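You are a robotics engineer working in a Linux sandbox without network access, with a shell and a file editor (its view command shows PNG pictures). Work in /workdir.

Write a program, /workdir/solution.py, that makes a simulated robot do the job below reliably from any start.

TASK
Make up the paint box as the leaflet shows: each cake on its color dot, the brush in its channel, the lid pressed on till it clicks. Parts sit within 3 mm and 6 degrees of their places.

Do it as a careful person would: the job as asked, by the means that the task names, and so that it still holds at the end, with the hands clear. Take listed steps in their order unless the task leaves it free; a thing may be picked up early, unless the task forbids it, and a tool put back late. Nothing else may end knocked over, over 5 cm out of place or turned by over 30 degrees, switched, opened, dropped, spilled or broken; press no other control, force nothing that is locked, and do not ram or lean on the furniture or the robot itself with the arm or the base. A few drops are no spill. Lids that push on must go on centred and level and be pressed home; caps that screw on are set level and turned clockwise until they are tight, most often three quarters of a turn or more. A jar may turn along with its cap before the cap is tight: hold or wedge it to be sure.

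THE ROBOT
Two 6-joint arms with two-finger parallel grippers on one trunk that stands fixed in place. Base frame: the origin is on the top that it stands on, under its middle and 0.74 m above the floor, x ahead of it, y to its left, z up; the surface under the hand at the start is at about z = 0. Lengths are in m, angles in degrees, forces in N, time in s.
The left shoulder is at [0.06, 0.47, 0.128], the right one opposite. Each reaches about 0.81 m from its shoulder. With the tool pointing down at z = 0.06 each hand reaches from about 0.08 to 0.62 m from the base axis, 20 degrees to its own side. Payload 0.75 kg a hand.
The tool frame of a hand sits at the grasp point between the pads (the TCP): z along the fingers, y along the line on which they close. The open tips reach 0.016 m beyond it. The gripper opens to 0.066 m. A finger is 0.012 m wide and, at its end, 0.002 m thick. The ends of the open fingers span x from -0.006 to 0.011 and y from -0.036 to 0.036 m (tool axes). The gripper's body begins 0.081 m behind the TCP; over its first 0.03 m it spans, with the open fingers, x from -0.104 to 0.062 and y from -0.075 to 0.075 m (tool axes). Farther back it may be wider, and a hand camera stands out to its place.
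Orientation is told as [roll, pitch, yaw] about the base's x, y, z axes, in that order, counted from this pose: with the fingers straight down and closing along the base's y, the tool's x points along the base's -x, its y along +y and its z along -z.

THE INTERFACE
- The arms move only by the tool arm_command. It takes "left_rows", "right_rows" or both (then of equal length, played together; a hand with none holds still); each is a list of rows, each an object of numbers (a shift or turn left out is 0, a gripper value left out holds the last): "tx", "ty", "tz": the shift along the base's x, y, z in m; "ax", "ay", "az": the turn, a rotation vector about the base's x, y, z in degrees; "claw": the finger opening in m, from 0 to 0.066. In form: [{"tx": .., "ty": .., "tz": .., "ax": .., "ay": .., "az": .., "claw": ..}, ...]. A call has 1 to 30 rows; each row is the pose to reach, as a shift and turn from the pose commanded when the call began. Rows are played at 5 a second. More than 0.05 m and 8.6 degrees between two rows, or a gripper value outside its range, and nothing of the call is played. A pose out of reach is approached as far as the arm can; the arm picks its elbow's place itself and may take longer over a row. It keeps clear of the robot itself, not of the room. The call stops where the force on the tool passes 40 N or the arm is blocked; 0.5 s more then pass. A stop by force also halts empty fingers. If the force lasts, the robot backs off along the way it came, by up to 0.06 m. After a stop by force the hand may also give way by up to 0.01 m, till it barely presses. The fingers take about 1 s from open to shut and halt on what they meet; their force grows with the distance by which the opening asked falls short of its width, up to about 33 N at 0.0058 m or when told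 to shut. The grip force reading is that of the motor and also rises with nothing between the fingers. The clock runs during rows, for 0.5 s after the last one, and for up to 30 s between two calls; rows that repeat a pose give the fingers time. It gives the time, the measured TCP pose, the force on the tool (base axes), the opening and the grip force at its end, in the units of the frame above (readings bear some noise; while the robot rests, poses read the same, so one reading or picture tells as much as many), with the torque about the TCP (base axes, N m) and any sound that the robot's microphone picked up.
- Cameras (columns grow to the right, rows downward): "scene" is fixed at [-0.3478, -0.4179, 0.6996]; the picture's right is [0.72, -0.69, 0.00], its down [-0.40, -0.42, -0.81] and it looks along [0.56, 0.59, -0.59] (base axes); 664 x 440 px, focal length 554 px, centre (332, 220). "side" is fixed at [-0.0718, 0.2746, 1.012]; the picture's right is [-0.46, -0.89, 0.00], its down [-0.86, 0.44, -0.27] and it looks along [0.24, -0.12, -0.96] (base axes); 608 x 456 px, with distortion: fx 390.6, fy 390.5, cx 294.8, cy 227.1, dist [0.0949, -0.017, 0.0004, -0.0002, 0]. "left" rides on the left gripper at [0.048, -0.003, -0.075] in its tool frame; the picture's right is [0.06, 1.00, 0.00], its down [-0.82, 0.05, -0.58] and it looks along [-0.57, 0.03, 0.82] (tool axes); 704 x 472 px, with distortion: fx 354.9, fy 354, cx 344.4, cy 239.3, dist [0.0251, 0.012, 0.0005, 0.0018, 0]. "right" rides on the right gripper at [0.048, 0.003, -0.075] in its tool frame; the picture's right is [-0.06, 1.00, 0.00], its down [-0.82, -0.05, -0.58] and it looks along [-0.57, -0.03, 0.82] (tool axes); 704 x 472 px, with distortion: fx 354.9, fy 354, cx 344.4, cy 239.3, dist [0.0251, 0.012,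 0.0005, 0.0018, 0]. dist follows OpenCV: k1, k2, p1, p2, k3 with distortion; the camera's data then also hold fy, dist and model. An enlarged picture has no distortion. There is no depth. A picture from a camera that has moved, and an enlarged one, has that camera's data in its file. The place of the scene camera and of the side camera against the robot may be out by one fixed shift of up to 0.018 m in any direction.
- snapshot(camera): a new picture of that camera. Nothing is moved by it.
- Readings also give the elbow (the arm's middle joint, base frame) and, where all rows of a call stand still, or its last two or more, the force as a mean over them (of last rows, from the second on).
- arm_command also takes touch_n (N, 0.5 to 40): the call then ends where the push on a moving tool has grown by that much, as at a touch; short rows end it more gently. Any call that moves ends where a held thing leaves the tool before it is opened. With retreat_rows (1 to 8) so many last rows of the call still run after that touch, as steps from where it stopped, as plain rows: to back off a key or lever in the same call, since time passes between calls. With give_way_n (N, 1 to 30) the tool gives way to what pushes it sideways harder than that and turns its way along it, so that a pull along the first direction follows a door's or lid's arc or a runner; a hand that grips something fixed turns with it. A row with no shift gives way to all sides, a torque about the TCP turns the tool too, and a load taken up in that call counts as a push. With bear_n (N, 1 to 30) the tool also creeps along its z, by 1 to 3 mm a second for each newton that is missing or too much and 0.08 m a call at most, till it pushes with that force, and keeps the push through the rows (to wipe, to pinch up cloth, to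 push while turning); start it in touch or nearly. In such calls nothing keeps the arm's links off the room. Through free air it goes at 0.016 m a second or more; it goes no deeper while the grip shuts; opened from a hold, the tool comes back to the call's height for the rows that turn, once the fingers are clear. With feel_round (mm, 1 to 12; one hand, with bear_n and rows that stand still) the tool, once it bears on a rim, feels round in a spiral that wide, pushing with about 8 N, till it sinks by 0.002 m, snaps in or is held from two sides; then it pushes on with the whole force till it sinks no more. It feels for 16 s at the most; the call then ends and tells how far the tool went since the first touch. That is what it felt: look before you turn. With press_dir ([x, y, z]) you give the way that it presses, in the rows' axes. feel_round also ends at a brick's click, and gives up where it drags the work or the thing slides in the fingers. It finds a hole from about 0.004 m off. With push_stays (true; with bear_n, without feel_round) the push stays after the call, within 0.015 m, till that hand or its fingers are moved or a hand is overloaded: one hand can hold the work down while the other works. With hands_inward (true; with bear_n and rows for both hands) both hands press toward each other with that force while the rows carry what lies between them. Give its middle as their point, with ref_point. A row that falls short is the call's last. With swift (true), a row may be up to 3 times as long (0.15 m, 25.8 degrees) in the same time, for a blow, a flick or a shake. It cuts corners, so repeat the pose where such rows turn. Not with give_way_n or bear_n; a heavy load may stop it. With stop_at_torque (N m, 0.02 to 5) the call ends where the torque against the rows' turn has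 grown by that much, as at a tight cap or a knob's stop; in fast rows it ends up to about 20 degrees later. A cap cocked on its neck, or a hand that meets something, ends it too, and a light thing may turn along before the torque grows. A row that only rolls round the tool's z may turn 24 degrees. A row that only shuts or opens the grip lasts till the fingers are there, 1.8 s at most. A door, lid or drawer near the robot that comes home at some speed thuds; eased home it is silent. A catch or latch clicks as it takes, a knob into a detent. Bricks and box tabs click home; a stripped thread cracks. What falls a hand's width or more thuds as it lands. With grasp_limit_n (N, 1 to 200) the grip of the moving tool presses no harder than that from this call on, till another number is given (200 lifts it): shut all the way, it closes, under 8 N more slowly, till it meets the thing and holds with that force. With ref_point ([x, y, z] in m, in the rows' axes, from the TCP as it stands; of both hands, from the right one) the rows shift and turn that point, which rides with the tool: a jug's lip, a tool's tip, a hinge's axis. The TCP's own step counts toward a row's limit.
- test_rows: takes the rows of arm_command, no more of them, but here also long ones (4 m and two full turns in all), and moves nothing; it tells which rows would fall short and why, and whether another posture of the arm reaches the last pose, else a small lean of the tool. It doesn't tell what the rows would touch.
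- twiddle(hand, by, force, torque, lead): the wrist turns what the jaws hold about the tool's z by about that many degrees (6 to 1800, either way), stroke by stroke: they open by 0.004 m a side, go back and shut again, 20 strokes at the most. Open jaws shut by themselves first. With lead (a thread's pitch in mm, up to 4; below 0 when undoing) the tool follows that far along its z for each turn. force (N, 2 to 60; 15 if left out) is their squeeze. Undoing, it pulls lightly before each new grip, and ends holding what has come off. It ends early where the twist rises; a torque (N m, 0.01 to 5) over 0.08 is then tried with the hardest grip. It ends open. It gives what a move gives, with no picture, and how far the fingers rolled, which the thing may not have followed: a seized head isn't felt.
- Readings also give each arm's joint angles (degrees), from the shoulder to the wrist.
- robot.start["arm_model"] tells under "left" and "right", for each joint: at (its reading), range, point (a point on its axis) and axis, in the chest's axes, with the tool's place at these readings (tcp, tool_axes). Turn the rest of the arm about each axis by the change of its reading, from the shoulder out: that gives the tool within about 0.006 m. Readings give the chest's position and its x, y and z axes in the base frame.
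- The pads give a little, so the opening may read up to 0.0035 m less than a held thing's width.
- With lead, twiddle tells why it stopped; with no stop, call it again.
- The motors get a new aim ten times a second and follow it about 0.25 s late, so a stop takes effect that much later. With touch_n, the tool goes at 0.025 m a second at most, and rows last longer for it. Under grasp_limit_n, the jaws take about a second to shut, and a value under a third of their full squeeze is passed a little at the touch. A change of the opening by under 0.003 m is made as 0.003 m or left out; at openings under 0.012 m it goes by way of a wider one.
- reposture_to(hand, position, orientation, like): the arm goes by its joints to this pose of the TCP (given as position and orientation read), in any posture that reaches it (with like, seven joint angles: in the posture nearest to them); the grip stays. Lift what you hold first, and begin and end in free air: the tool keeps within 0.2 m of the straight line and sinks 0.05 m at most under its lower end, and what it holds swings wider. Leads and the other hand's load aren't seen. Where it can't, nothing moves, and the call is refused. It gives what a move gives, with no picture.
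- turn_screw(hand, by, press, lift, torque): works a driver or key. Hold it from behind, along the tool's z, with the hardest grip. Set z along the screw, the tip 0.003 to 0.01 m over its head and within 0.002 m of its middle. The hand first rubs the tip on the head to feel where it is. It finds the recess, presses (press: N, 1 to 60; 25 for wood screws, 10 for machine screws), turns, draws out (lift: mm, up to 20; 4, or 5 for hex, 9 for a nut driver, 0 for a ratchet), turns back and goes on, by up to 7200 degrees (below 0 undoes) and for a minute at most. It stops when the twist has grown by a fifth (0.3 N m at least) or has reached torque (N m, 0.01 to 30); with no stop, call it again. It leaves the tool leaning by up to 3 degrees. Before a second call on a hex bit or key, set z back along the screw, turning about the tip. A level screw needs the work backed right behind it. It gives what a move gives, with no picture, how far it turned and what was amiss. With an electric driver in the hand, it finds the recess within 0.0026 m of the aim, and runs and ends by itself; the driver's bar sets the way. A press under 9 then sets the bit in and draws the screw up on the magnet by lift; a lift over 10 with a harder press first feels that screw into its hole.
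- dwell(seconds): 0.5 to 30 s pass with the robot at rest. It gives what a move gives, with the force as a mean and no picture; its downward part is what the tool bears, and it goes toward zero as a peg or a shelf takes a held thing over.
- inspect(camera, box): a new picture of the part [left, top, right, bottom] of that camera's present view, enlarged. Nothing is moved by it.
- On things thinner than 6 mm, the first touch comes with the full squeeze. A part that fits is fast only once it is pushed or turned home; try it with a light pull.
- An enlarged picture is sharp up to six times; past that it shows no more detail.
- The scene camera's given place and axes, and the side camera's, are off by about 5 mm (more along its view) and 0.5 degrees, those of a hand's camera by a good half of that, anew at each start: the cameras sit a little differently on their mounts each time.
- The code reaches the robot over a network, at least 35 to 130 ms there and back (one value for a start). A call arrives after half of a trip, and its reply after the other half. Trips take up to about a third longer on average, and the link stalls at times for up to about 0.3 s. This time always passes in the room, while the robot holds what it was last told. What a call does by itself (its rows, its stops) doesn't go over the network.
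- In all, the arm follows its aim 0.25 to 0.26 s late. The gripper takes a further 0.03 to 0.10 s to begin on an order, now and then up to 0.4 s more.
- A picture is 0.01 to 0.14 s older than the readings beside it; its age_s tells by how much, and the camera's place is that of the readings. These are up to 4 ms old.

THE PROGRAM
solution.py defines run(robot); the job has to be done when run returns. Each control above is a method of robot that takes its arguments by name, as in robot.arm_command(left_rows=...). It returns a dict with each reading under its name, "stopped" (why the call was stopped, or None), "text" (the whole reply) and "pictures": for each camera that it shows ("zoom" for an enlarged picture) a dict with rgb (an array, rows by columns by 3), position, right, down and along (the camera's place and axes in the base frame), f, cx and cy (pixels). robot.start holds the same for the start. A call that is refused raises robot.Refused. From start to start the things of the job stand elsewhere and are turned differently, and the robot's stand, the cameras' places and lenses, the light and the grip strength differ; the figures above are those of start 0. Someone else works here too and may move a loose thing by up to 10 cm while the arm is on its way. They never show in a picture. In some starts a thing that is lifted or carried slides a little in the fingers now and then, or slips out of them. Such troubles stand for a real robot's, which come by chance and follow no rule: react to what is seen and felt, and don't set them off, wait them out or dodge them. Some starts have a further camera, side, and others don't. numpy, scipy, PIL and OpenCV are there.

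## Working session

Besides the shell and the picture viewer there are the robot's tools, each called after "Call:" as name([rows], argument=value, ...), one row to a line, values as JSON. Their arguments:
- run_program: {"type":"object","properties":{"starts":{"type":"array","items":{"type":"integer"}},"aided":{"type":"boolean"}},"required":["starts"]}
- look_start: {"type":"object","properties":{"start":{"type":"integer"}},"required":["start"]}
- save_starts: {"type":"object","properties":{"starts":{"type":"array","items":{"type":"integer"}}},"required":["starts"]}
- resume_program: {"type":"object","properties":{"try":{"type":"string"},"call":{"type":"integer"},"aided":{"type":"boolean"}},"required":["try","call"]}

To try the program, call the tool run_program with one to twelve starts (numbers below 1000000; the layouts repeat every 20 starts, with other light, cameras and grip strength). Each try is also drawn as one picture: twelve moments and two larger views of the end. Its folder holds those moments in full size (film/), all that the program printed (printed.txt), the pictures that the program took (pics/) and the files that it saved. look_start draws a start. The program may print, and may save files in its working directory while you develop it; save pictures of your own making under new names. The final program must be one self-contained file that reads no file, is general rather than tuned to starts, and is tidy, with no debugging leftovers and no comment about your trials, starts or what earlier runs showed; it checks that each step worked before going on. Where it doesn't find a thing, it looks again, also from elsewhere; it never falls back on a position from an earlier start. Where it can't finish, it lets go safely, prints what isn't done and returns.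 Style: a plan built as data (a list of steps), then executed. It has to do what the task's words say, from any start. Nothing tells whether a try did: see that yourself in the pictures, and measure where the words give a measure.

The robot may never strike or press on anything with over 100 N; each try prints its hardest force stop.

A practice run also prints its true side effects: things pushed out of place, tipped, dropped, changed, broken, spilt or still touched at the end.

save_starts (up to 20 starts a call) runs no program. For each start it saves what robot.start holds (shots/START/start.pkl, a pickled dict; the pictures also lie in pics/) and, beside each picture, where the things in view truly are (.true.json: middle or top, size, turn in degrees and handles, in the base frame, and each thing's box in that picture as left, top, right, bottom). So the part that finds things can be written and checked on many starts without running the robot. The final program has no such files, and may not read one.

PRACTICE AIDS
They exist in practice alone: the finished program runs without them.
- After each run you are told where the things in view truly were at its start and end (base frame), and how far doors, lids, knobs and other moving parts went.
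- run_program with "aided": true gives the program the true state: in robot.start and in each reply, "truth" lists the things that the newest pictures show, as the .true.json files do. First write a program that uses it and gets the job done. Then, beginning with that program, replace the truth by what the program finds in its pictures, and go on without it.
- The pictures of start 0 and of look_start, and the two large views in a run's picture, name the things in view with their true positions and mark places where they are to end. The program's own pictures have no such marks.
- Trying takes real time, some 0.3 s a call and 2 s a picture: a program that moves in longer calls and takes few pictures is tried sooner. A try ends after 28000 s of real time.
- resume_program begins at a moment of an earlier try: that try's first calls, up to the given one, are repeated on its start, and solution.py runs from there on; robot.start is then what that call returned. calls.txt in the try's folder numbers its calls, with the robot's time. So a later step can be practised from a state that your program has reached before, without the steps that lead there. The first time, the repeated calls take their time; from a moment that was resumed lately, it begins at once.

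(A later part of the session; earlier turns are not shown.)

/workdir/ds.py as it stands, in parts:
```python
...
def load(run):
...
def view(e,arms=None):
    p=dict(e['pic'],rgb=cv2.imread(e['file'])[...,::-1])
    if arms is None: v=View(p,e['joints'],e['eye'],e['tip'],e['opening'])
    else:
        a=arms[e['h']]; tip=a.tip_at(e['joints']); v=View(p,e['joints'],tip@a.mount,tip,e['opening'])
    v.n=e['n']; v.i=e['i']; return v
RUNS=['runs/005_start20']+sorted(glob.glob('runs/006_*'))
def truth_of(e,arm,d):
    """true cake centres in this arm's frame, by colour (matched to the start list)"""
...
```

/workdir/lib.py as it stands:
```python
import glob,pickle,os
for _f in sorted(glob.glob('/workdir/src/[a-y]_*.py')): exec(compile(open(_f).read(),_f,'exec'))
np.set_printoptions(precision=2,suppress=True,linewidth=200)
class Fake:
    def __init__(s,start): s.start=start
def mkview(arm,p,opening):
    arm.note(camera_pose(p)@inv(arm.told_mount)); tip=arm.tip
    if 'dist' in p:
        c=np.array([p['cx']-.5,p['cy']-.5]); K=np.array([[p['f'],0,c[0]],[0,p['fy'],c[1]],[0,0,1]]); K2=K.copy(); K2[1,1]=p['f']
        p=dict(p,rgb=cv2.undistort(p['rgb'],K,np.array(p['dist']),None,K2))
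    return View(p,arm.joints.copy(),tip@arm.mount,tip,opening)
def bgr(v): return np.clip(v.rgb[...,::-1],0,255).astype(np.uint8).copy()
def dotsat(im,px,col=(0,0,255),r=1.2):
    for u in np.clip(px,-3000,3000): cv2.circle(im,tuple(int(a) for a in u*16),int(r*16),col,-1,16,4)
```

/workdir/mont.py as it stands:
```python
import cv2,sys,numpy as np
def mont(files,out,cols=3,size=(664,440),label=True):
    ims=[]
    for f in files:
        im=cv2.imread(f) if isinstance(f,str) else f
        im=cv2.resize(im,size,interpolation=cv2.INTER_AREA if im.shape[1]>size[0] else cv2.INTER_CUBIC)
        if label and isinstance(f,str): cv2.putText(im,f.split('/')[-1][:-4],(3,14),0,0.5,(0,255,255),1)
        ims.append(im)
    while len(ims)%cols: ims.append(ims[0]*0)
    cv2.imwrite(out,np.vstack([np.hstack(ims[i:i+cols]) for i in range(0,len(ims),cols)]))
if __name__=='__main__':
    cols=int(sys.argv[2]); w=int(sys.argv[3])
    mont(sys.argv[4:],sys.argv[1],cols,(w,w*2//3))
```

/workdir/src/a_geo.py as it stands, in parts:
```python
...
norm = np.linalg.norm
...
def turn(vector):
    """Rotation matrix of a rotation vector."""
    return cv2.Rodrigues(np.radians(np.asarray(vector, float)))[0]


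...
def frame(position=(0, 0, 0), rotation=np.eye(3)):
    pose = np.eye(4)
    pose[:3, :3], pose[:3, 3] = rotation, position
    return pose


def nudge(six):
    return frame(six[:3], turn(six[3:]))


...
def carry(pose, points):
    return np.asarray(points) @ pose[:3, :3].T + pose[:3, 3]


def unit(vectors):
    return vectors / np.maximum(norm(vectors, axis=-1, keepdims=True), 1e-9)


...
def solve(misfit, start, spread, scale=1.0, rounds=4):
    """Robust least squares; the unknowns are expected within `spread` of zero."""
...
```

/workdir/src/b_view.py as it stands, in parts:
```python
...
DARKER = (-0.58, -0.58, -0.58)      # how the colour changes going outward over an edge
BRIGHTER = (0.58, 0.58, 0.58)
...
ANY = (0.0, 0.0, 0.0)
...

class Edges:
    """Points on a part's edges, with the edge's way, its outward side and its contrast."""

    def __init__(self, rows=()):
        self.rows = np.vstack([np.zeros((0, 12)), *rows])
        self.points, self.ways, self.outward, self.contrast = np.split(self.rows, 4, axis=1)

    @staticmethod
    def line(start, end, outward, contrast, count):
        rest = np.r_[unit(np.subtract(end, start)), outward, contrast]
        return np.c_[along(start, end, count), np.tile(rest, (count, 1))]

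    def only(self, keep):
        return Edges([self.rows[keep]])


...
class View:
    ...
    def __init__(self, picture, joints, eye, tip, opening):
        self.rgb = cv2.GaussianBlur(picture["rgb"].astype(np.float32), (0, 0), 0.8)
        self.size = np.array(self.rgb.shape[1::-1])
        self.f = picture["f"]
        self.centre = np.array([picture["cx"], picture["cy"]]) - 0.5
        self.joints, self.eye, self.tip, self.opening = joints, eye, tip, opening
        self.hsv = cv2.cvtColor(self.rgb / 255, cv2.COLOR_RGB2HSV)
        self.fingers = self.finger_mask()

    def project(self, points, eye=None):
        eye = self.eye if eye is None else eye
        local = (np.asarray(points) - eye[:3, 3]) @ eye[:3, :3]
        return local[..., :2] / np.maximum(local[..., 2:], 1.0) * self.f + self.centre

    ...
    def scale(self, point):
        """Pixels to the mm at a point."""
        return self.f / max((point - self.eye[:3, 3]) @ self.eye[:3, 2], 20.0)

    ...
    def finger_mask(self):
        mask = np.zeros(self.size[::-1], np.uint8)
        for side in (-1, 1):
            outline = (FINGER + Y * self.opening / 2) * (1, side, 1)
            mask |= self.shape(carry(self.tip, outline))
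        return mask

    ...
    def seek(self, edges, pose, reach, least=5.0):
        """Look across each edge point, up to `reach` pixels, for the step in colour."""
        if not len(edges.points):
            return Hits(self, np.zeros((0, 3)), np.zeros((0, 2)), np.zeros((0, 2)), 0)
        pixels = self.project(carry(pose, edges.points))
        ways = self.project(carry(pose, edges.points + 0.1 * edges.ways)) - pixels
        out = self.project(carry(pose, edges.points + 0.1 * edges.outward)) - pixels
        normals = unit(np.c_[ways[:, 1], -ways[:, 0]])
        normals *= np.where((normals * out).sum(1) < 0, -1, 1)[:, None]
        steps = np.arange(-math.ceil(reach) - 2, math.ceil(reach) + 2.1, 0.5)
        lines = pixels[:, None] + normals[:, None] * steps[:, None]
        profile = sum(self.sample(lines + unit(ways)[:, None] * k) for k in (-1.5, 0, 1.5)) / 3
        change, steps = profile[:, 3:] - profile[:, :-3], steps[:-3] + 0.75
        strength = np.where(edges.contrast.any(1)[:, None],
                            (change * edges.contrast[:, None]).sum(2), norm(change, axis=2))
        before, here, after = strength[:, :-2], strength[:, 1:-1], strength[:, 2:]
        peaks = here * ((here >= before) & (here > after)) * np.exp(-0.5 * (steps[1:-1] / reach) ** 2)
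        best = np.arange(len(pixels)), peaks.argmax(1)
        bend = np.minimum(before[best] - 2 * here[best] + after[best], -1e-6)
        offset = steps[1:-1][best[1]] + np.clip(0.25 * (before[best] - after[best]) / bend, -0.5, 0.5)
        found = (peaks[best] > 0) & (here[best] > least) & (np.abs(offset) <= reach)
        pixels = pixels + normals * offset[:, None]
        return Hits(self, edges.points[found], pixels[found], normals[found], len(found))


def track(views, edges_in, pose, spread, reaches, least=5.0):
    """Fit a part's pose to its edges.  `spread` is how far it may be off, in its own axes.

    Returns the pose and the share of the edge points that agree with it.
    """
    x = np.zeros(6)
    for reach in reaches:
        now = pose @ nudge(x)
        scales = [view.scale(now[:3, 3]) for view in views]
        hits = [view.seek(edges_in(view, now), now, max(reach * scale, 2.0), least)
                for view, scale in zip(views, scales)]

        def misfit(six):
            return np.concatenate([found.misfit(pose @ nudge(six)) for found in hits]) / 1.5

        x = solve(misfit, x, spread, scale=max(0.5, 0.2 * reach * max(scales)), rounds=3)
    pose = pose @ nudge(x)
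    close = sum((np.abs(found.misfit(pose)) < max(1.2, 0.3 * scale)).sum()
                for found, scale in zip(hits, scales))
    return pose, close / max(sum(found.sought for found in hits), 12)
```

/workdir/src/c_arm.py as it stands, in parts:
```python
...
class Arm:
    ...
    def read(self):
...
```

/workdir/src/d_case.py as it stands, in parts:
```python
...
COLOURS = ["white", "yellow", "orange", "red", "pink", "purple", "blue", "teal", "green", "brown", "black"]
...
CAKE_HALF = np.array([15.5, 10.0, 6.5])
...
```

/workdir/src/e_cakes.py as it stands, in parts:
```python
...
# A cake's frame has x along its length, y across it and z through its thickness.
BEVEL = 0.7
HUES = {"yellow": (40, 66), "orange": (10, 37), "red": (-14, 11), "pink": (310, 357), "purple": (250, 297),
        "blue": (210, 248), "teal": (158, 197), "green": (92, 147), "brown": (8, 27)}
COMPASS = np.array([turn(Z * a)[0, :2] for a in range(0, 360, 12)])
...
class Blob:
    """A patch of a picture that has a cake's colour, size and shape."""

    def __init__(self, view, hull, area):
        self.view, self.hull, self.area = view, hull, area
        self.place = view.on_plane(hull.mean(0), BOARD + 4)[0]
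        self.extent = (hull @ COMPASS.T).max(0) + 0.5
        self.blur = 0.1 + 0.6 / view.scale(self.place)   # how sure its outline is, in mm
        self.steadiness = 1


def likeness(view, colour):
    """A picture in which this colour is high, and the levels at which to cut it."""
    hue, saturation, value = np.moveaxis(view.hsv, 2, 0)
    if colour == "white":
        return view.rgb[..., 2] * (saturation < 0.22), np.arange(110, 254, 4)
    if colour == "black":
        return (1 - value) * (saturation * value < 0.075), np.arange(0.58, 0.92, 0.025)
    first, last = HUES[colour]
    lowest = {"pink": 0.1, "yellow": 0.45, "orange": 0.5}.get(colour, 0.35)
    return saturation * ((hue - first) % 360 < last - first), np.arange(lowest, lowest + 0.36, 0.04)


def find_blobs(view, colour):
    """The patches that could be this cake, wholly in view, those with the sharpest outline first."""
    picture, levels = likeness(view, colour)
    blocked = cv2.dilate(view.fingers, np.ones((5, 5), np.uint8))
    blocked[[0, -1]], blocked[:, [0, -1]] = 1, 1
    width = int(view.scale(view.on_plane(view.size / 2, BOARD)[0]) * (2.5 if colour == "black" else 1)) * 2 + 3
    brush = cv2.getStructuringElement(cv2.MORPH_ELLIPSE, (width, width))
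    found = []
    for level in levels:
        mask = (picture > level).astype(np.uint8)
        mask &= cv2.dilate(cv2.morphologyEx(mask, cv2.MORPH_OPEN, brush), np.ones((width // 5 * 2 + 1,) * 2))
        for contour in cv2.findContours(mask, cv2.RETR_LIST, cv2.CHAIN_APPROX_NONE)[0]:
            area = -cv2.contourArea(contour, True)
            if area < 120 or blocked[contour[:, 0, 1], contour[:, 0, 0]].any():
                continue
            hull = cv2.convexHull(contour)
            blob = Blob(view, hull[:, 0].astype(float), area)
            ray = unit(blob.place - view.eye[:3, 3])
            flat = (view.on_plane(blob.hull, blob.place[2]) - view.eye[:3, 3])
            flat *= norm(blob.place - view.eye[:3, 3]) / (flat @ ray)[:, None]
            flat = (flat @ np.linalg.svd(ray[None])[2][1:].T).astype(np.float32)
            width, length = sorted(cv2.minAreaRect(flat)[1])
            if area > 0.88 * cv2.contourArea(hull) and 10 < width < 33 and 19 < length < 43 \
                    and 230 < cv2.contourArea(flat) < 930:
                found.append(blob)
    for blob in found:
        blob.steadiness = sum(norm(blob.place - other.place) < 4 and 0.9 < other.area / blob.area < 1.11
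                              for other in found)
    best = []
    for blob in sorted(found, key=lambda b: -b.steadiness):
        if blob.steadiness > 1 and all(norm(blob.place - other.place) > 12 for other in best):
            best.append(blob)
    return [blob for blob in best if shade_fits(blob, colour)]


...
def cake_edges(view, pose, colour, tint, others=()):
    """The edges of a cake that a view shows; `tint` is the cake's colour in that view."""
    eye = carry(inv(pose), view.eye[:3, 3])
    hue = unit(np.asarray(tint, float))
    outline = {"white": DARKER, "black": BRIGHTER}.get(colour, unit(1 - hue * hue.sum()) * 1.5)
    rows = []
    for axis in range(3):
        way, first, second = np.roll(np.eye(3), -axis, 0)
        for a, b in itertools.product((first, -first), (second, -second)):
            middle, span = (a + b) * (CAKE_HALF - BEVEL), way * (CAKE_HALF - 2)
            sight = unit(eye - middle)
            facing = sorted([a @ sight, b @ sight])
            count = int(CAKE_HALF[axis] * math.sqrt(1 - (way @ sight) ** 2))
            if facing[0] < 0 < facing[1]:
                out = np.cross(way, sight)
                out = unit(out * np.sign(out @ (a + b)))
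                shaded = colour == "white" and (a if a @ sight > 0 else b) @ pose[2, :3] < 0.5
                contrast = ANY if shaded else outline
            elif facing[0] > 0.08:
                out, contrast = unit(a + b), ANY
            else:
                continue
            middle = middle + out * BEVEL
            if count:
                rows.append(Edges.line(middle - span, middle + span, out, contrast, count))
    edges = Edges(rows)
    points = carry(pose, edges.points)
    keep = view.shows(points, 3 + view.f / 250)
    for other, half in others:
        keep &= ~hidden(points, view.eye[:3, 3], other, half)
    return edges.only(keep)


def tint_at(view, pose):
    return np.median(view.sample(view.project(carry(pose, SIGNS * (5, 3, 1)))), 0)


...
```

View /workdir/v/a.png

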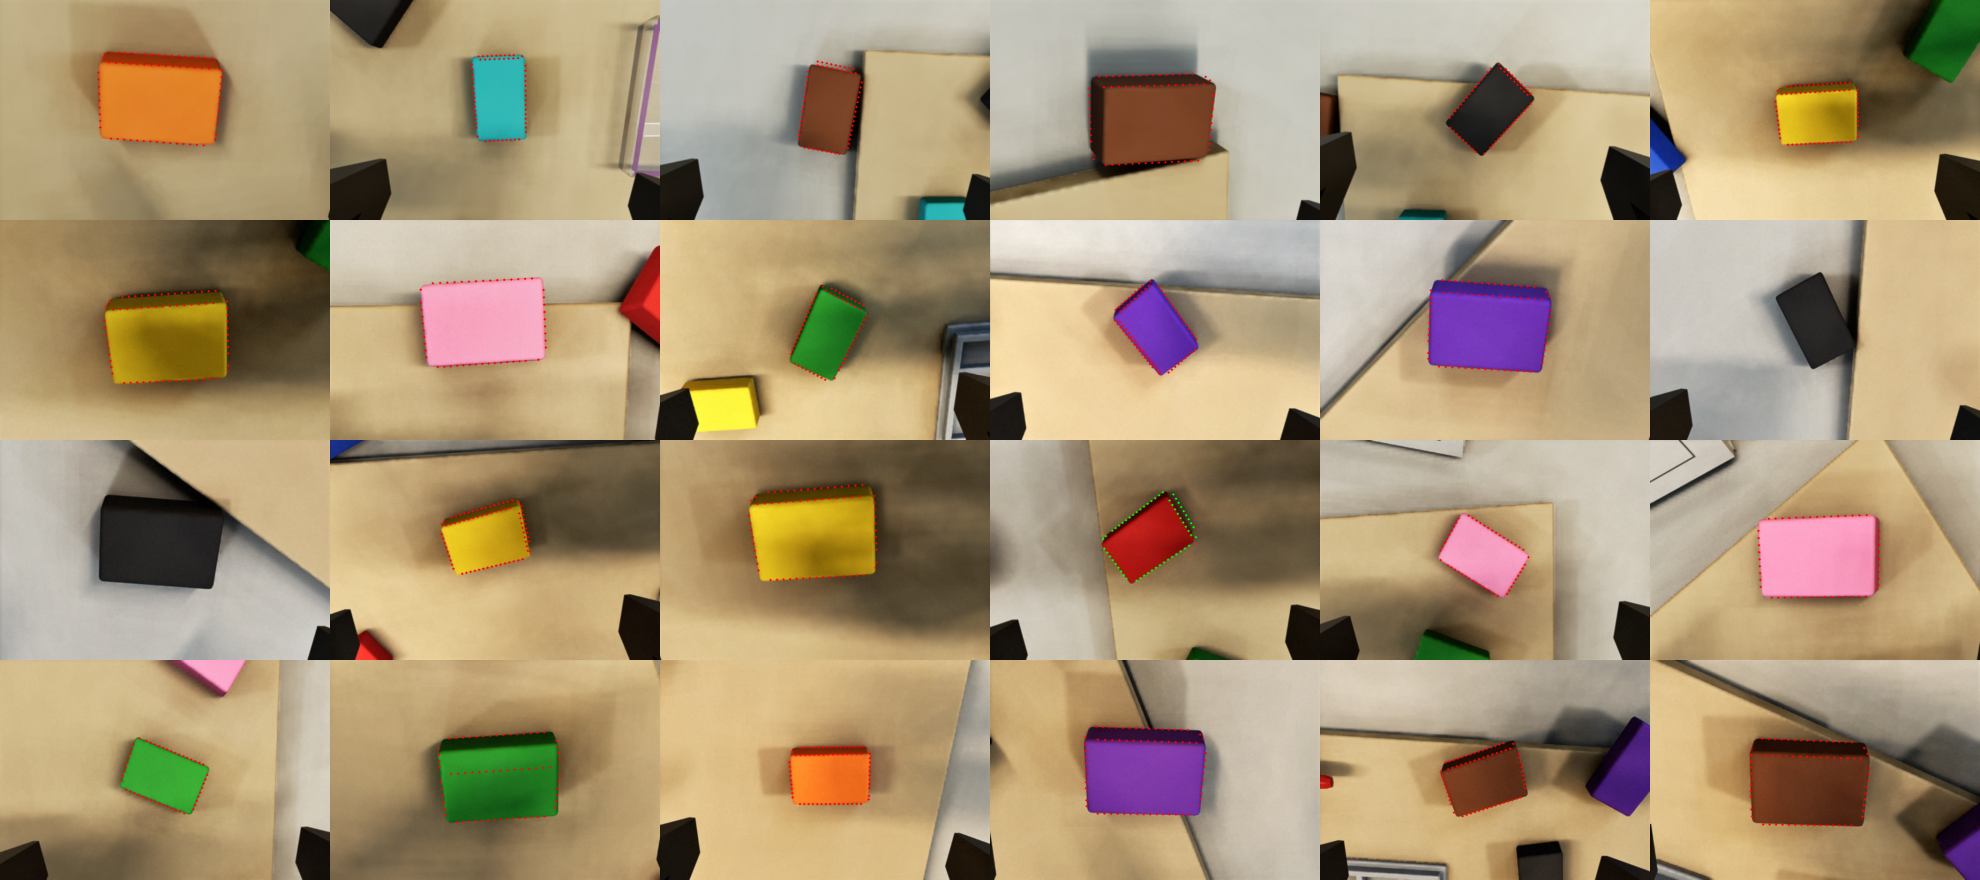

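```bash
cd /workdir && python3 - <<'E'
s=open('src/e_cakes.py').read()
s=s.replace("    width = int(view.scale","    size = int(view.scale").replace("(width, width))","(size, size))").replace("(width // 5 * 2 + 1,)","(size // 5 * 2 + 1,)")
open('src/e_cakes.py','w').write(s)
E
time python3 t.py
```

```text
runs/005_start20 SAB 4 yellow err [-4.79  0.18  2.23] tilt 7 0 score 0.16
runs/005_start20 SAB 4 orange err [-2.12  0.75 -1.03] tilt 0 0 score 0.67
runs/005_start20 SA 3 red err [-4.64 -0.71  2.5 ] tilt 18 17 score 0.11
runs/005_start20 SA 1 purple err [-1.76  0.28 -3.28] tilt 0 0 score 0.07
runs/005_start20 SAB 2 purple err [-1.77  0.41 -3.34] tilt 0 0 score 0.07
runs/005_start20 SA 3 blue err [-4.74 -0.6   1.02] tilt 39 19 score 0.17
runs/005_start20 SA 3 brown err [-2.32  0.44  0.2 ] tilt 9 0 score 0.16
runs/005_start20 SA 3 black err [-1.68  1.03 -0.75] tilt 0 0 score 0.55
runs/006_start22 SA 3 red err [-0.5  -0.01 -3.28] tilt 0 0 score 0.08
runs/006_start22 SAB 4 red err [-0.69  0.11 -2.64] tilt 0 0 score 0.08
runs/006_start22 SA 2 purple err [-1.32  0.41 -4.27] tilt 0 0 score 0.05
runs/006_start22 SAB 3 purple err [-1.45  0.29 -3.47] tilt 0 0 score 0.07
runs/006_start22 SA 2 blue err [-1.81  0.02  0.41] tilt 0 31 score 0.21
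runs/006_start22 SA 3 teal err [-1.26  0.33 -0.88] tilt 28 23 score 0.09
runs/006_start22 SA 3 black err [-1.25 -0.6  -1.65] tilt 11 0 score 1.21
runs/006_start22 SAB 4 black err [-1.12 -0.49 -1.27] tilt 0 0 score 1.09
runs/006_start23 SA 2 yellow err [-1.92  0.6  -1.61] tilt 7 0 score 0.13
runs/006_start23 SAB 4 orange err [-2.15  0.5  -1.51] tilt 0 0 score 0.4
runs/006_start23 SA 3 pink err [-2.83  0.99 -0.19] tilt 50 0 score 0.2
runs/006_start23 SAB 4 pink err [-1.84  0.55 -2.85] tilt 30 0 score 0.19
runs/006_start23 SA 2 purple err [-1.93  0.2  -4.33] tilt 0 0 score 0.08
runs/006_start23 SAB 3 purple err [-2.22  0.64 -3.46] tilt 0 0 score 0.3
runs/006_start23 SA 3 blue err [-2.97  0.29  1.06] tilt 27 0 score 0.17
runs/006_start23 SAB 4 blue err [-2.64 -0.17 -2.94] tilt 0 0 score 0.07
runs/006_start23 SA 3 teal err [-1.75  0.74  0.41] tilt 60 0 score 0.21
runs/006_start23 SAB 4 teal err [-1.73  0.58  0.45] tilt 58 0 score 0.21
runs/006_start23 SA 2 black err [-1.28 -0.11 -5.67] tilt 0 0 score 0.08
runs/006_start25 SA 3 white err [-2.39  0.15 -3.41] tilt 0 0 score 0.25
runs/006_start25 SAB 2 yellow err [-1.92  0.38 -0.69] tilt 16 0 score 0.09
runs/006_start25 SA 3 orange err [-3.59  1.    1.42] tilt 21 23 score 0.49
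runs/006_start25 SAB 4 orange err [-3.5   1.11  1.18] tilt 21 23 score 0.67
runs/006_start25 SA 3 pink err [-1.38  0.45  0.54] tilt 44 0 score 0.24
runs/006_start25 SAB 4 pink err [-1.19  0.38 -2.54] tilt 0 0 score 0.1
runs/006_start25 SA 3 purple err [-2.9   0.46  0.48] tilt 6 0 score 0.11
runs/006_start25 SAB 4 purple err [-3.03  0.99 -0.01] tilt 7 0 score 0.32
runs/006_start25 SA 3 blue err [-1.86  0.44  0.31] tilt 38 29 score 0.1
runs/006_start25 SAB 4 blue err [-1.71  0.39 -0.4 ] tilt 36 29 score 0.09
runs/006_start25 SA 3 brown err [-1.97 -0.42 -3.07] tilt 0 0 score 0.1
runs/006_start25 SAB 4 brown err [-2.14 -0.36 -2.96] tilt 0 0 score 0.08
runs/006_start25 SA 2 black err [-2.88  0.6  -2.68] tilt 21 20 score 0.61
runs/006_start26 SA 3 brown err [-1.46  0.15 -3.02] tilt 0 0 score 0.05
runs/006_start26 SAB 4 brown err [-1.69  0.24 -2.6 ] tilt 0 0 score 0.06
runs/006_start26 SA 3 black err [-2.63  1.19 -0.95] tilt 39 31 score 0.78
runs/006_start27 SA 2 white err [ 0.46  0.4  -4.28] tilt 28 0 score 0.12
runs/006_start27 SAB 3 white err [-1.41 -0.04 -3.06] tilt 8 0 score 0.1
runs/006_start27 SA 3 yellow err [-1.79 -0.05  3.58] tilt 24 0 score 0.27
runs/006_start27 SAB 4 yellow err [-1.57  0.42  2.65] tilt 21 0 score 0.58
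runs/006_start27 SA 3 pink err [-1.1   0.25 -4.24] tilt 0 0 score 0.12
runs/006_start27 SAB 4 pink err [-1.27  0.87 -2.42] tilt 17 0 score 0.18
runs/006_start27 SA 3 purple err [-0.68  0.25 -3.56] tilt 18 0 score 0.11
runs/006_start27 SAB 4 purple err [-1.6  -0.05 -3.26] tilt 0 0 score 0.06
runs/006_start27 SA 3 teal err [-1.3   0.09 -3.55] tilt 90 90 score 0.09
runs/006_start27 SAB 4 teal err [-1.46 -0.09 -3.34] tilt 90 90 score 0.07
runs/006_start27 SA 2 green err [-2.22 -0.47 -2.53] tilt 39 38 score 0.1
runs/006_start27 SA 2 brown err [-1.34  0.08 -3.09] tilt 0 0 score 0.08
runs/006_start27 SAB 3 brown err [-1.45 -0.27 -3.38] tilt 0 0 score 0.3
runs/006_start27 SA 1 black err [-1.31  0.55 -5.96] tilt 0 0 score 0.07
runs/006_start27 SAB 2 black err [-1.86  1.01 -4.24] tilt 0 0 score 0.06
runs/006_start28 SAB 3 white err [-0.69  0.73 -2.7 ] tilt 7 0 score 0.11
runs/006_start28 SA 2 orange err [-1.18  0.54 -1.93] tilt 37 35 score 1.12
runs/006_start28 SAB 3 orange err [-1.54  0.34 -1.52] tilt 38 35 score 0.93
runs/006_start28 SA 3 red err [-0.63  0.07 -3.39] tilt 0 0 score 0.09
runs/006_start28 SAB 3 pink err [-1.33 -0.39  0.13] tilt 90 90 score 0.41
runs/006_start28 SA 3 purple err [-0.21  0.84 -3.11] tilt 0 0 score 0.06
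runs/006_start28 SAB 4 blue err [-1.06  0.31 -2.55] tilt 0 0 score 0.06
runs/006_start28 SA 2 teal err [-1.18 -0.14 -3.19] tilt 0 0 score 0.09
runs/006_start28 SA 3 black err [-1.61  0.88  1.07] tilt 9 0 score 0.64
runs/006_start28 SAB 4 black err [-1.14  0.3  -0.09] tilt 0 0 score 1.02
runs/006_start29 SAB 3 white err [-1.1   0.19 -2.62] tilt 0 0 score 0.08
runs/006_start29 SA 3 purple err [-0.87  0.18 -2.87] tilt 0 0 score 0.06
runs/006_start29 SA 1 brown err [-1.67  0.04 -2.88] tilt 0 0 score 0.1
runs/006_start29 SAB 2 brown err [-1.81  0.15 -2.68] tilt 0 0 score 0.08
runs/006_start29 SA 3 black err [-2.45  0.5  -0.18] tilt 30 28 score 1.01
runs/006_start31 SA 3 yellow err [-1.56  0.01  3.61] tilt 46 0 score 0.15
runs/006_start31 SAB 4 yellow err [-1.11  0.08  2.85] tilt 45 0 score 0.19
runs/006_start31 SA 2 orange err [-2.12 -0.25  1.32] tilt 54 17 score 0.16
runs/006_start31 SAB 3 orange err [-2.11 -0.58 -0.32] tilt 13 17 score 0.89
runs/006_start31 SA 3 purple err [-2.51  0.46 -1.18] tilt 28 23 score 0.13
runs/006_start31 SA 3 blue err [-0.73  0.13 -4.18] tilt 0 0 score 0.08
runs/006_start31 SA 3 green err [-1.88 -0.3  -0.14] tilt 24 19 score 0.13
runs/006_start31 SA 3 brown err [-1.56 -0.13 -2.53] tilt 0 0 score 0.13
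runs/006_start31 SA 2 black err [-2.49  0.14 -3.1 ] tilt 10 19 score 0.23
runs/006_start32 SA 3 yellow err [-4.1   0.44  2.25] tilt 26 0 score 0.28
runs/006_start32 SA 2 orange err [-2.51 -0.35  3.05] tilt 0 0 score 1.44
runs/006_start32 SAB 3 orange err [-3.14 -0.83  4.75] tilt 0 0 score 1.27
runs/006_start32 SA 3 red err [-2.93  0.65 -3.9 ] tilt 0 0 score 0.11
runs/006_start32 SAB 4 red err [-3.03  0.52 -3.3 ] tilt 0 0 score 0.09
runs/006_start32 SA 3 purple err [-2.23  0.33 -0.82] tilt 47 41 score 0.11
runs/006_start32 SA 3 blue err [-3.06  0.16 -5.46] tilt 0 0 score 0.08
runs/006_start32 SAB 4 blue err [-3.78  0.16 -3.21] tilt 0 0 score 0.06
runs/006_start32 SA 3 teal err [-1.53  0.32 -1.94] tilt 19 0 score 0.11
runs/006_start32 SA 3 green err [-3.63  0.12 -0.09] tilt 64 0 score 0.25
runs/006_start32 SA 3 brown err [-1.92 -0.44 -2.98] tilt 0 0 score 0.08
runs/006_start32 SAB 4 brown err [-2.09 -0.42 -2.63] tilt 0 0 score 0.08
runs/006_start32 SA 3 black err [-2.83  0.39 -1.28] tilt 9 0 score 0.12
runs/006_start33 SAB 4 white err [-1.65  0.27 -2.38] tilt 6 0 score 0.12
runs/006_start33 SA 3 purple err [-1.36  0.21 -2.2 ] tilt 13 0 score 0.1
runs/006_start33 SA 3 blue err [ 0.05 -0.65 -5.2 ] tilt 20 18 score 0.1
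runs/006_start33 SAB 4 blue err [-0.22 -0.54 -3.95] tilt 19 18 score 0.07
runs/006_start33 SA 3 teal err [-1.27  0.05 -3.03] tilt 0 0 score 0.09
runs/006_start33 SAB 4 teal err [-1.61  0.33 -2.56] tilt 0 0 score 0.1
runs/006_start33 SA 3 green err [-0.03  0.13 -1.51] tilt 17 0 score 0.15
runs/006_start33 SAB 4 green err [-0.59  0.29 -2.64] tilt 0 0 score 0.07
runs/006_start33 SA 3 black err [-1.77  0.1  -3.58] tilt 0 0 score 0.1
runs/006_start33 SAB 4 black err [-1.87 -0.06 -3.39] tilt 0 0 score 0.06
runs/006_start34 SA 3 yellow err [-2.36  0.17  1.2 ] tilt 22 0 score 0.25
runs/006_start34 SAB 4 yellow err [-1.74  0.73 -0.83] tilt 29 0 score 0.19
runs/006_start34 SA 1 purple err [-1.78 -0.16 -3.4 ] tilt 0 0 score 0.09
runs/006_start34 SA 3 blue err [-3.26 -0.29  1.06] tilt 9 0 score 0.11
runs/006_start34 SA 3 teal err [-1.43  0.69  0.54] tilt 29 20 score 0.12
runs/006_start34 SA 1 brown err [-1.71  0.04 -3.86] tilt 0 0 score 0.09
runs/006_start34 SAB 2 brown err [-2.36 -0.19 -2.58] tilt 0 0 score 0.07
runs/006_start34 SA 1 black err [-1.96 -0.84  1.16] tilt 27 18 score 0.46
runs/006_start34 SAB 2 black err [-1.72 -0.34  0.11] tilt 25 18 score 0.69
runs/006_start36 SAB 4 yellow err [-2.41  0.23 -0.89] tilt 25 18 score 0.43
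runs/006_start36 SA 3 purple err [-1.9   0.13 -3.87] tilt 0 0 score 0.07
runs/006_start36 SAB 4 purple err [-2.05  0.28 -3.11] tilt 0 0 score 0.07
runs/006_start36 SA 2 brown err [-2.14 -0.59 -2.39] tilt 9 18 score 0.09
runs/006_start36 SAB 3 brown err [-1.86 -0.78 -2.13] tilt 25 18 score 0.1
runs/006_start36 SA 3 black err [-1.87  0.89 -2.96] tilt 0 0 score 0.28
runs/006_start36 SAB 4 black err [-1.87  0.54 -3.03] tilt 0 0 score 0.73
138 mean [-2.    0.19 -1.34  4.37  0.18  0.  ] std [ 0.87  0.45  1.82 12.07  0.21  0.  ] pct [0.11 0.27 1.04]
134 mean [-2.06  0.16 -1.42  2.21  0.17  1.  ] std [0.83 0.45 1.4  7.74 0.21 0.  ] pct [0.09 0.35 0.96]
real	0m55.637s
user	0m55.884s
sys	0m2.927s
```

```bash
cd /workdir && cat > mkseen.py <<'E'
exec(open('ds.py').read())
def gather():
  out=[]
  for r in RUNS:
    d,arms=load(r); seen={c:{} for c in COLOURS}; TT={}
    for e in d['log']:
        if e['tag']=='cal' or e['h'] not in arms: continue
        v=view(e,arms); T=truth_of(dict(truth=d['start']['truth']),arms[e['h']],d)
        if e['tag']=='survey':
            for c in COLOURS:
                for b in find_blobs(v,c):
                    if norm((b.place-T[c][0])[:2])<15: seen[c].setdefault('S',[]).append(b)
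            continue
        c=min(T,key=lambda c:norm(v.project(T[c][0])-v.size/2)); TT[c]=T[c]
        if c not in truth_of(e,arms[e['h']],d): continue
        B=find_blobs(v,c)
        if not B: print(r,e['i'],e['tag'],c,'no blob'); continue
        seen[c][e['tag']]=B[:1]
    for c,s in seen.items():
        if c in TT: out.append((r[-2:],c,s,*TT[c]))
  return out
def draw(b,pose=None,c=''):
    v=b.view; im=bgr(v); cv2.polylines(im,[b.hull.astype(np.int32)],True,(255,255,0),1)
    if pose is not None: dotsat(im,v.project(carry(pose,cake_edges(v,pose,'red',(1,0,0)).points)),(0,0,255) if c!='red' else (0,255,0),1.5)
    m=b.hull.mean(0); k=26*v.scale(b.place)
    return cv2.warpAffine(im,np.array([[125/k,0,125-125/k*m[0]],[0,125/k,125-125/k*m[1]]]),(250,250),flags=cv2.INTER_AREA)
E
cat > t.py <<'E'
exec(open('mkseen.py').read())
G=gather(); ims=[]
for r,c,s,p,t in G:
    if (r,c) in [('20','orange'),('22','black'),('23','teal'),('25','orange'),('27','yellow'),('28','orange'),('28','black'),('31','yellow'),('32','orange'),('23','pink'),('36','black'),('34','yellow')]:
        ims+=[draw(s[k][0]) for k in 'AB' if k in s]
mont(ims,'v/a.png',8,(250,250))
E
python3 t.py
```

```text
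(no output)
```

View /workdir/v/a.png

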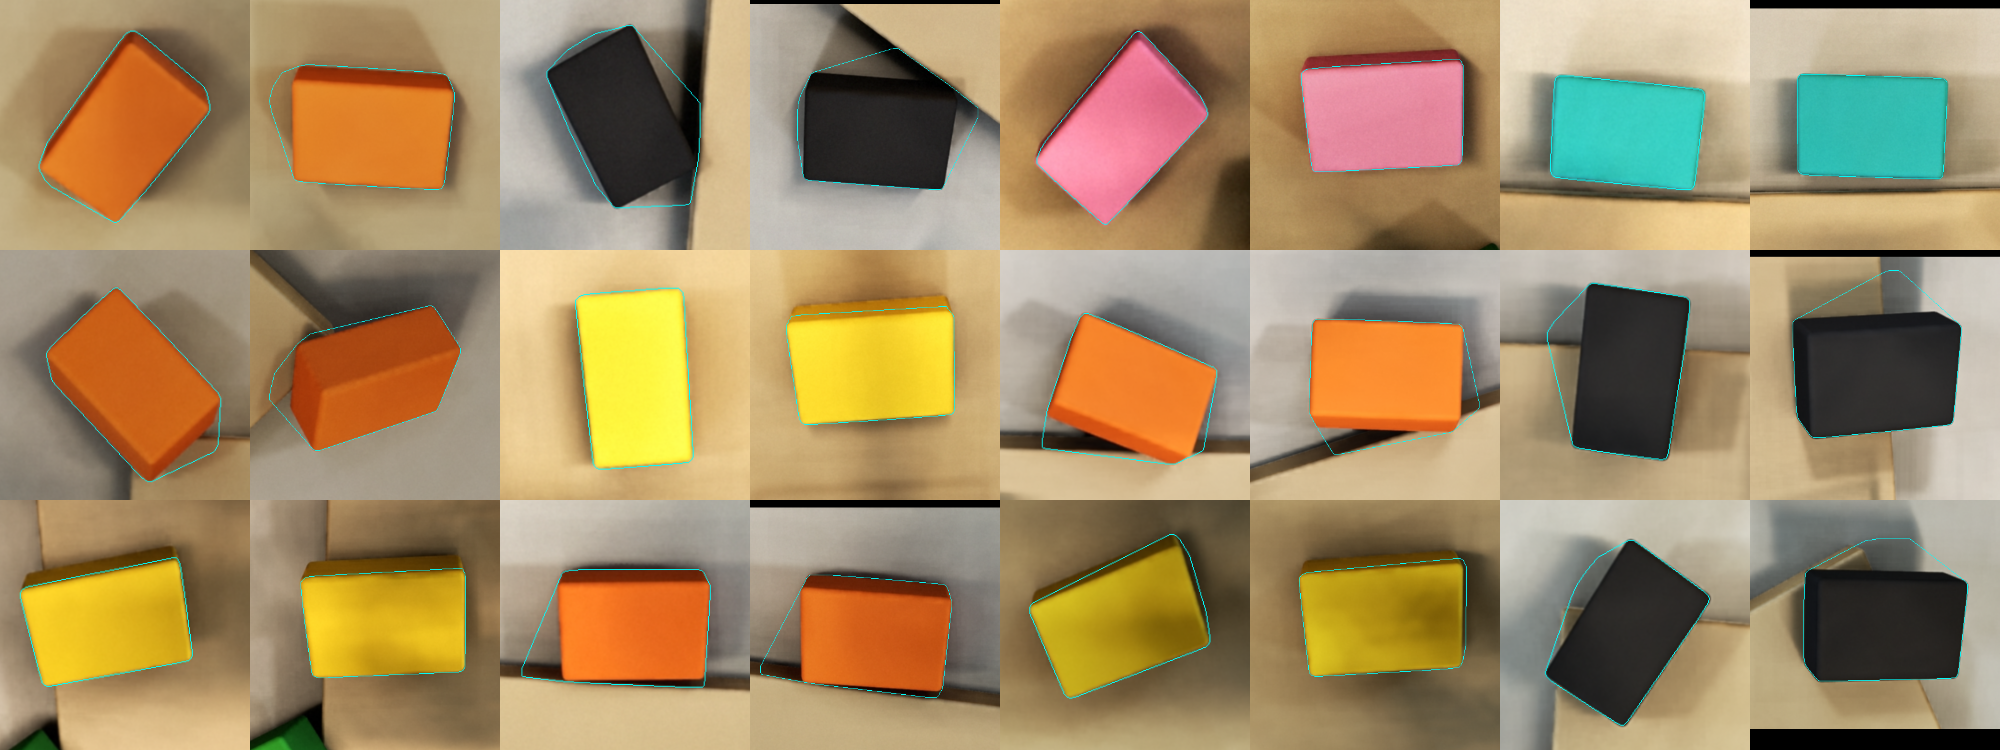

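```bash
cd /workdir && python3 - <<'E'
s=open('src/b_view.py').read()
s=s.replace('''    def __init__(self, rows=()):
        self.rows = np.vstack([np.zeros((0, 12)), *rows])
''','''    def __init__(self, rows=(), ratios=False):
        self.rows = np.vstack([np.zeros((0, 12)), *rows])
        self.ratios = ratios                            # colours count by their ratios, as under shade
''')
s=s.replace("return Edges([self.rows[keep]])","return Edges([self.rows[keep]], self.ratios)")
s=s.replace('''        change, steps = profile''','''        profile = toned(profile) if edges.ratios else profile
        change, steps = profile''')
s=s.replace('''class Edges:''','''def toned(colours):
    return 100 * np.log(colours + 20)


class Edges:''')
s=s.replace('''        self.fingers = self.finger_mask()

''','''        self.fingers = self.finger_mask()
        slopes = np.gradient(toned(self.rgb), axis=(0, 1))
        self.sharpness = np.sqrt(sum((slope ** 2).sum(2) for slope in slopes))

''')
s=s.replace('''    Returns the pose and the share of the edge points that agree with it.
    """
    x = np.zeros(6)''','''    Returns the pose and the share of the edge points that agree with it.
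    """
    x = np.zeros(6)''')
open('src/b_view.py','w').write(s)
s=open('src/e_cakes.py').read()
s=s.replace('"yellow": (40, 66)','"yellow": (37, 66)').replace('"pink": (310, 357)','"pink": (310, 364)')
s=s.replace("def __init__(self, view, hull, area):\n        self.view, self.hull, self.area = view, hull, area",
"def __init__(self, view, contour):\n        self.view, self.hull = view, cv2.convexHull(contour)[:, 0].astype(float)\n        hull = self.hull")
s=s.replace("        self.steadiness = 1\n","        self.sharpness = np.percentile(view.sharpness[contour[:, 0, 1], contour[:, 0, 0]], (5, 20)).mean()\n")
s=s.replace("""            hull = cv2.convexHull(contour)
            blob = Blob(view, hull[:, 0].astype(float), area)""","""            blob = Blob(view, contour)""")
s=s.replace("cv2.contourArea(hull)","cv2.contourArea(blob.hull.astype(np.float32))")
a=s.index("    for blob in found:\n        blob.steadiness"); b=s.index("    return [blob for blob in best")
s=s[:a]+'''    best = []
    for blob in sorted(found, key=lambda b: -b.sharpness):
        if all(norm(blob.place - other.place) > 12 for other in best):
            best.append(blob)
'''+s[b:]
s=s.replace("np.arange(lowest, lowest + 0.36, 0.04)","np.arange(lowest, min(lowest + 0.4, 0.85), 0.03)")
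s=s.replace("np.arange(0.58, 0.92, 0.025)","np.arange(0.6, 0.92, 0.02)")
s=s.replace('''    hue = unit(np.asarray(tint, float))
    outline = {"white": DARKER, "black": BRIGHTER}.get(colour, unit(1 - hue * hue.sum()) * 1.5)
''','''    to_ground = GROUND - toned(tint)
    outline = {"white": DARKER, "black": BRIGHTER}.get(colour, unit(to_ground - to_ground.mean()))
''').replace("    edges = Edges(rows)\n    points = carry(pose","    edges = Edges(rows, ratios=True)\n    points = carry(pose")
s=s.replace("BEVEL = 0.7\n","BEVEL = 0.7\nGROUND = toned(np.array([205.0, 190.0, 160.0]))\n")
open('src/e_cakes.py','w').write(s)
E
python3 t.py; cat > t2.py <<'E'
exec(open('mkseen.py').read())
G=gather(); out=[]
# size from flat cakes, two close views each
for r,c,s,p,t in G:
    if t['tilt'] or 'A' not in s or 'B' not in s: continue
    V=[s[k][0].view for k in 'AB']
    g=frame(np.r_[(p+[-2,0,0])[:2],6.5 if p[2]<10 else 15.5],turn(Z*(t['yaw']+90)))
    tint={v:tint_at(v,g) for v in V}
    pose,sh=track(V,lambda v,p:cake_edges(v,p,c,tint[v]),g,[3,3,.3,.3,.3,4],(2.5,1.5,.8,.5),4)
    H=[v.seek(cake_edges(v,pose,c,tint[v]),pose,.6*v.scale(p),4) for v in V]
    def mis(x):
        P=pose@nudge(x[:6]); 
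        return np.concatenate([((h.view.project(carry(P,h.points+np.sign(h.points)*x[6:9]*(np.abs(h.points)>CAKE_HALF-1.5))+(k-.5)*np.r_[x[9:11],0])-h.pixels)*h.normals).sum(1) for k,h in enumerate(H)])
    x=solve(mis,np.zeros(11),[3,3,.5,.3,.3,4,1,1,1,.5,.5])
    out.append([COLOURS.index(c),sh,*x[6:],np.median(abs(mis(x)))])
a=np.array(out)
for i,c in enumerate(COLOURS): print(c,np.median(a[a[:,0]==i,1:],0),a[a[:,0]==i,1].min())
print(np.median(a,0),a.std(0))
E
python3 t2.py
```

```text
white [ 0.98  0.03  0.1  -0.47 -0.04  0.05  0.12] 0.6382978723404256
yellow [ 0.91  0.17  0.13 -0.6   0.07 -0.    0.23] 0.7538461538461538
orange [ 0.98  0.07  0.1  -0.65 -0.06 -0.06  0.16] 0.8
red [ 0.99  0.02  0.05 -0.52  0.09  0.02  0.2 ] 0.6384615384615384
pink [ 0.92  0.12  0.14 -0.63  0.06 -0.01  0.16] 0.7538461538461538
purple [ 0.9  -0.01  0.05 -0.63 -0.11  0.02  0.22] 0.6991150442477876
blue [ 0.93 -0.03  0.02 -0.56 -0.1  -0.12  0.18] 0.7049180327868853
teal [ 0.87  0.01  0.04 -0.65 -0.13  0.07  0.21] 0.7604166666666666
green [ 0.95  0.04  0.06 -0.56  0.06 -0.03  0.15] 0.7950819672131147
brown [ 0.93 -0.01  0.03 -0.48 -0.09 -0.    0.17] 0.7557251908396947
black [ 0.92 -0.05 -0.01 -0.43  0.11 -0.15  0.14] 0.6814159292035398
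[ 5.    0.93  0.02  0.06 -0.56 -0.02 -0.01  0.17] [3.22 0.09 0.08 0.07 0.23 0.2  0.17 0.07]
```

```bash
cd /workdir && cat > t.py <<'E'
exec(open('mkseen.py').read())
G=gather(); ims=[]
for r,c,s,p,t in G:
    if (r,c) in [('25','orange'),('27','teal'),('28','pink'),('31','yellow')]:
        b=s['B'][0]; v=b.view; m=b.hull.mean(0); k=20*v.scale(b.place)
        ims.append(cv2.warpAffine(bgr(v),np.array([[250/k,0,250-250/k*m[0]],[0,250/k,200-250/k*m[1]]]),(500,400),flags=cv2.INTER_CUBIC))
mont(ims,'v/a.png',4,(500,400))
E
python3 t.py
```

```text
(no output)
```

View /workdir/v/a.png

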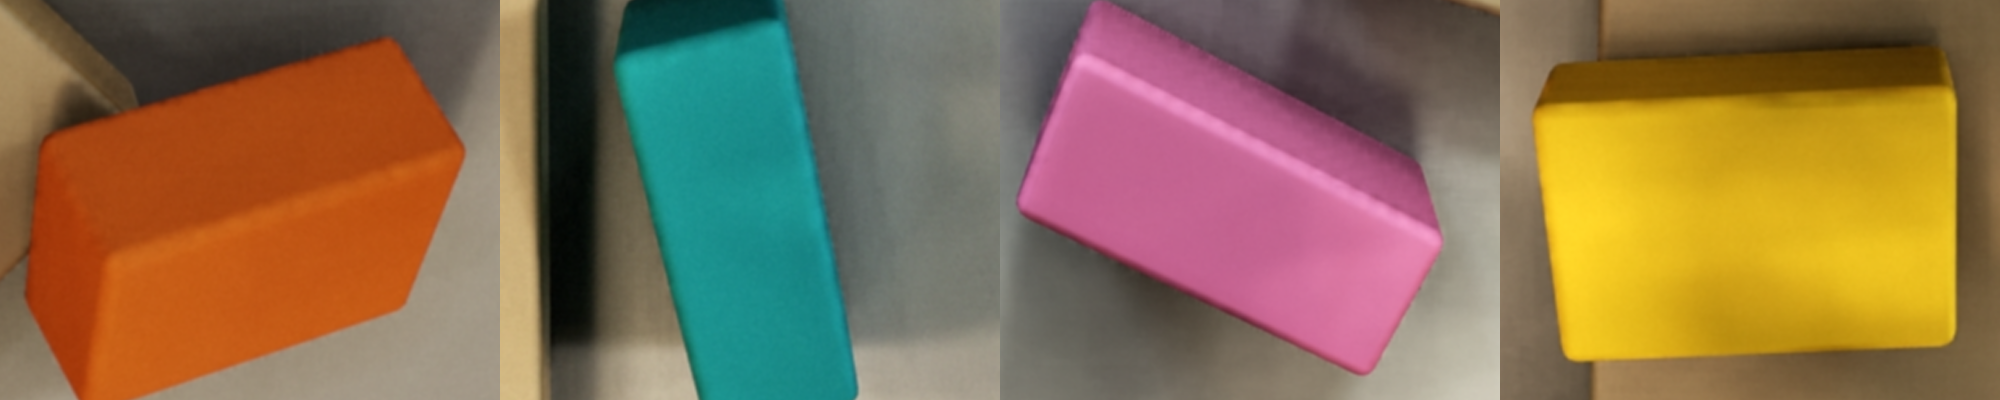

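```bash
cd /workdir && python3 - <<'E'
s=open('src/e_cakes.py').read()
s=s.replace("BEVEL = 0.7","BEVEL = 1.0")
s=s.replace("out, contrast = unit(a + b), ANY","out, contrast = unit(a + b + (b - a) * 0.4 * ((a - b) @ pose[2, :3])), ANY")
open('src/e_cakes.py','w').write(s)
E
python3 t2.py
```

```text
white [ 0.98  0.01  0.02 -0.11 -0.04  0.03  0.11] 0.48226950354609927
yellow [ 0.93  0.14  0.05 -0.17  0.08  0.01  0.22] 0.7610619469026548
orange [ 1.    0.04  0.04 -0.24 -0.06 -0.04  0.16] 0.8769230769230769
red [ 1.   -0.01 -0.03 -0.14  0.09  0.    0.14] 0.6461538461538462
pink [ 1.    0.09  0.06 -0.22  0.06 -0.01  0.18] 0.780952380952381
purple [ 0.99 -0.05 -0.03 -0.18 -0.11  0.03  0.15] 0.7345132743362832
blue [ 0.95 -0.08 -0.04 -0.15 -0.1  -0.06  0.13] 0.7377049180327869
teal [ 0.98 -0.04 -0.03 -0.23 -0.1   0.06  0.12] 0.7291666666666666
green [ 0.99  0.01  0.   -0.18  0.07 -0.06  0.12] 0.8556701030927835
brown [ 0.99 -0.03 -0.02 -0.12 -0.09 -0.    0.14] 0.8846153846153846
black [ 0.96 -0.06 -0.06 -0.08  0.11 -0.14  0.12] 0.5575221238938053
[ 5.    0.99 -0.01  0.   -0.16 -0.02 -0.01  0.14] [3.22 0.1  0.08 0.06 0.18 0.19 0.17 0.06]
```

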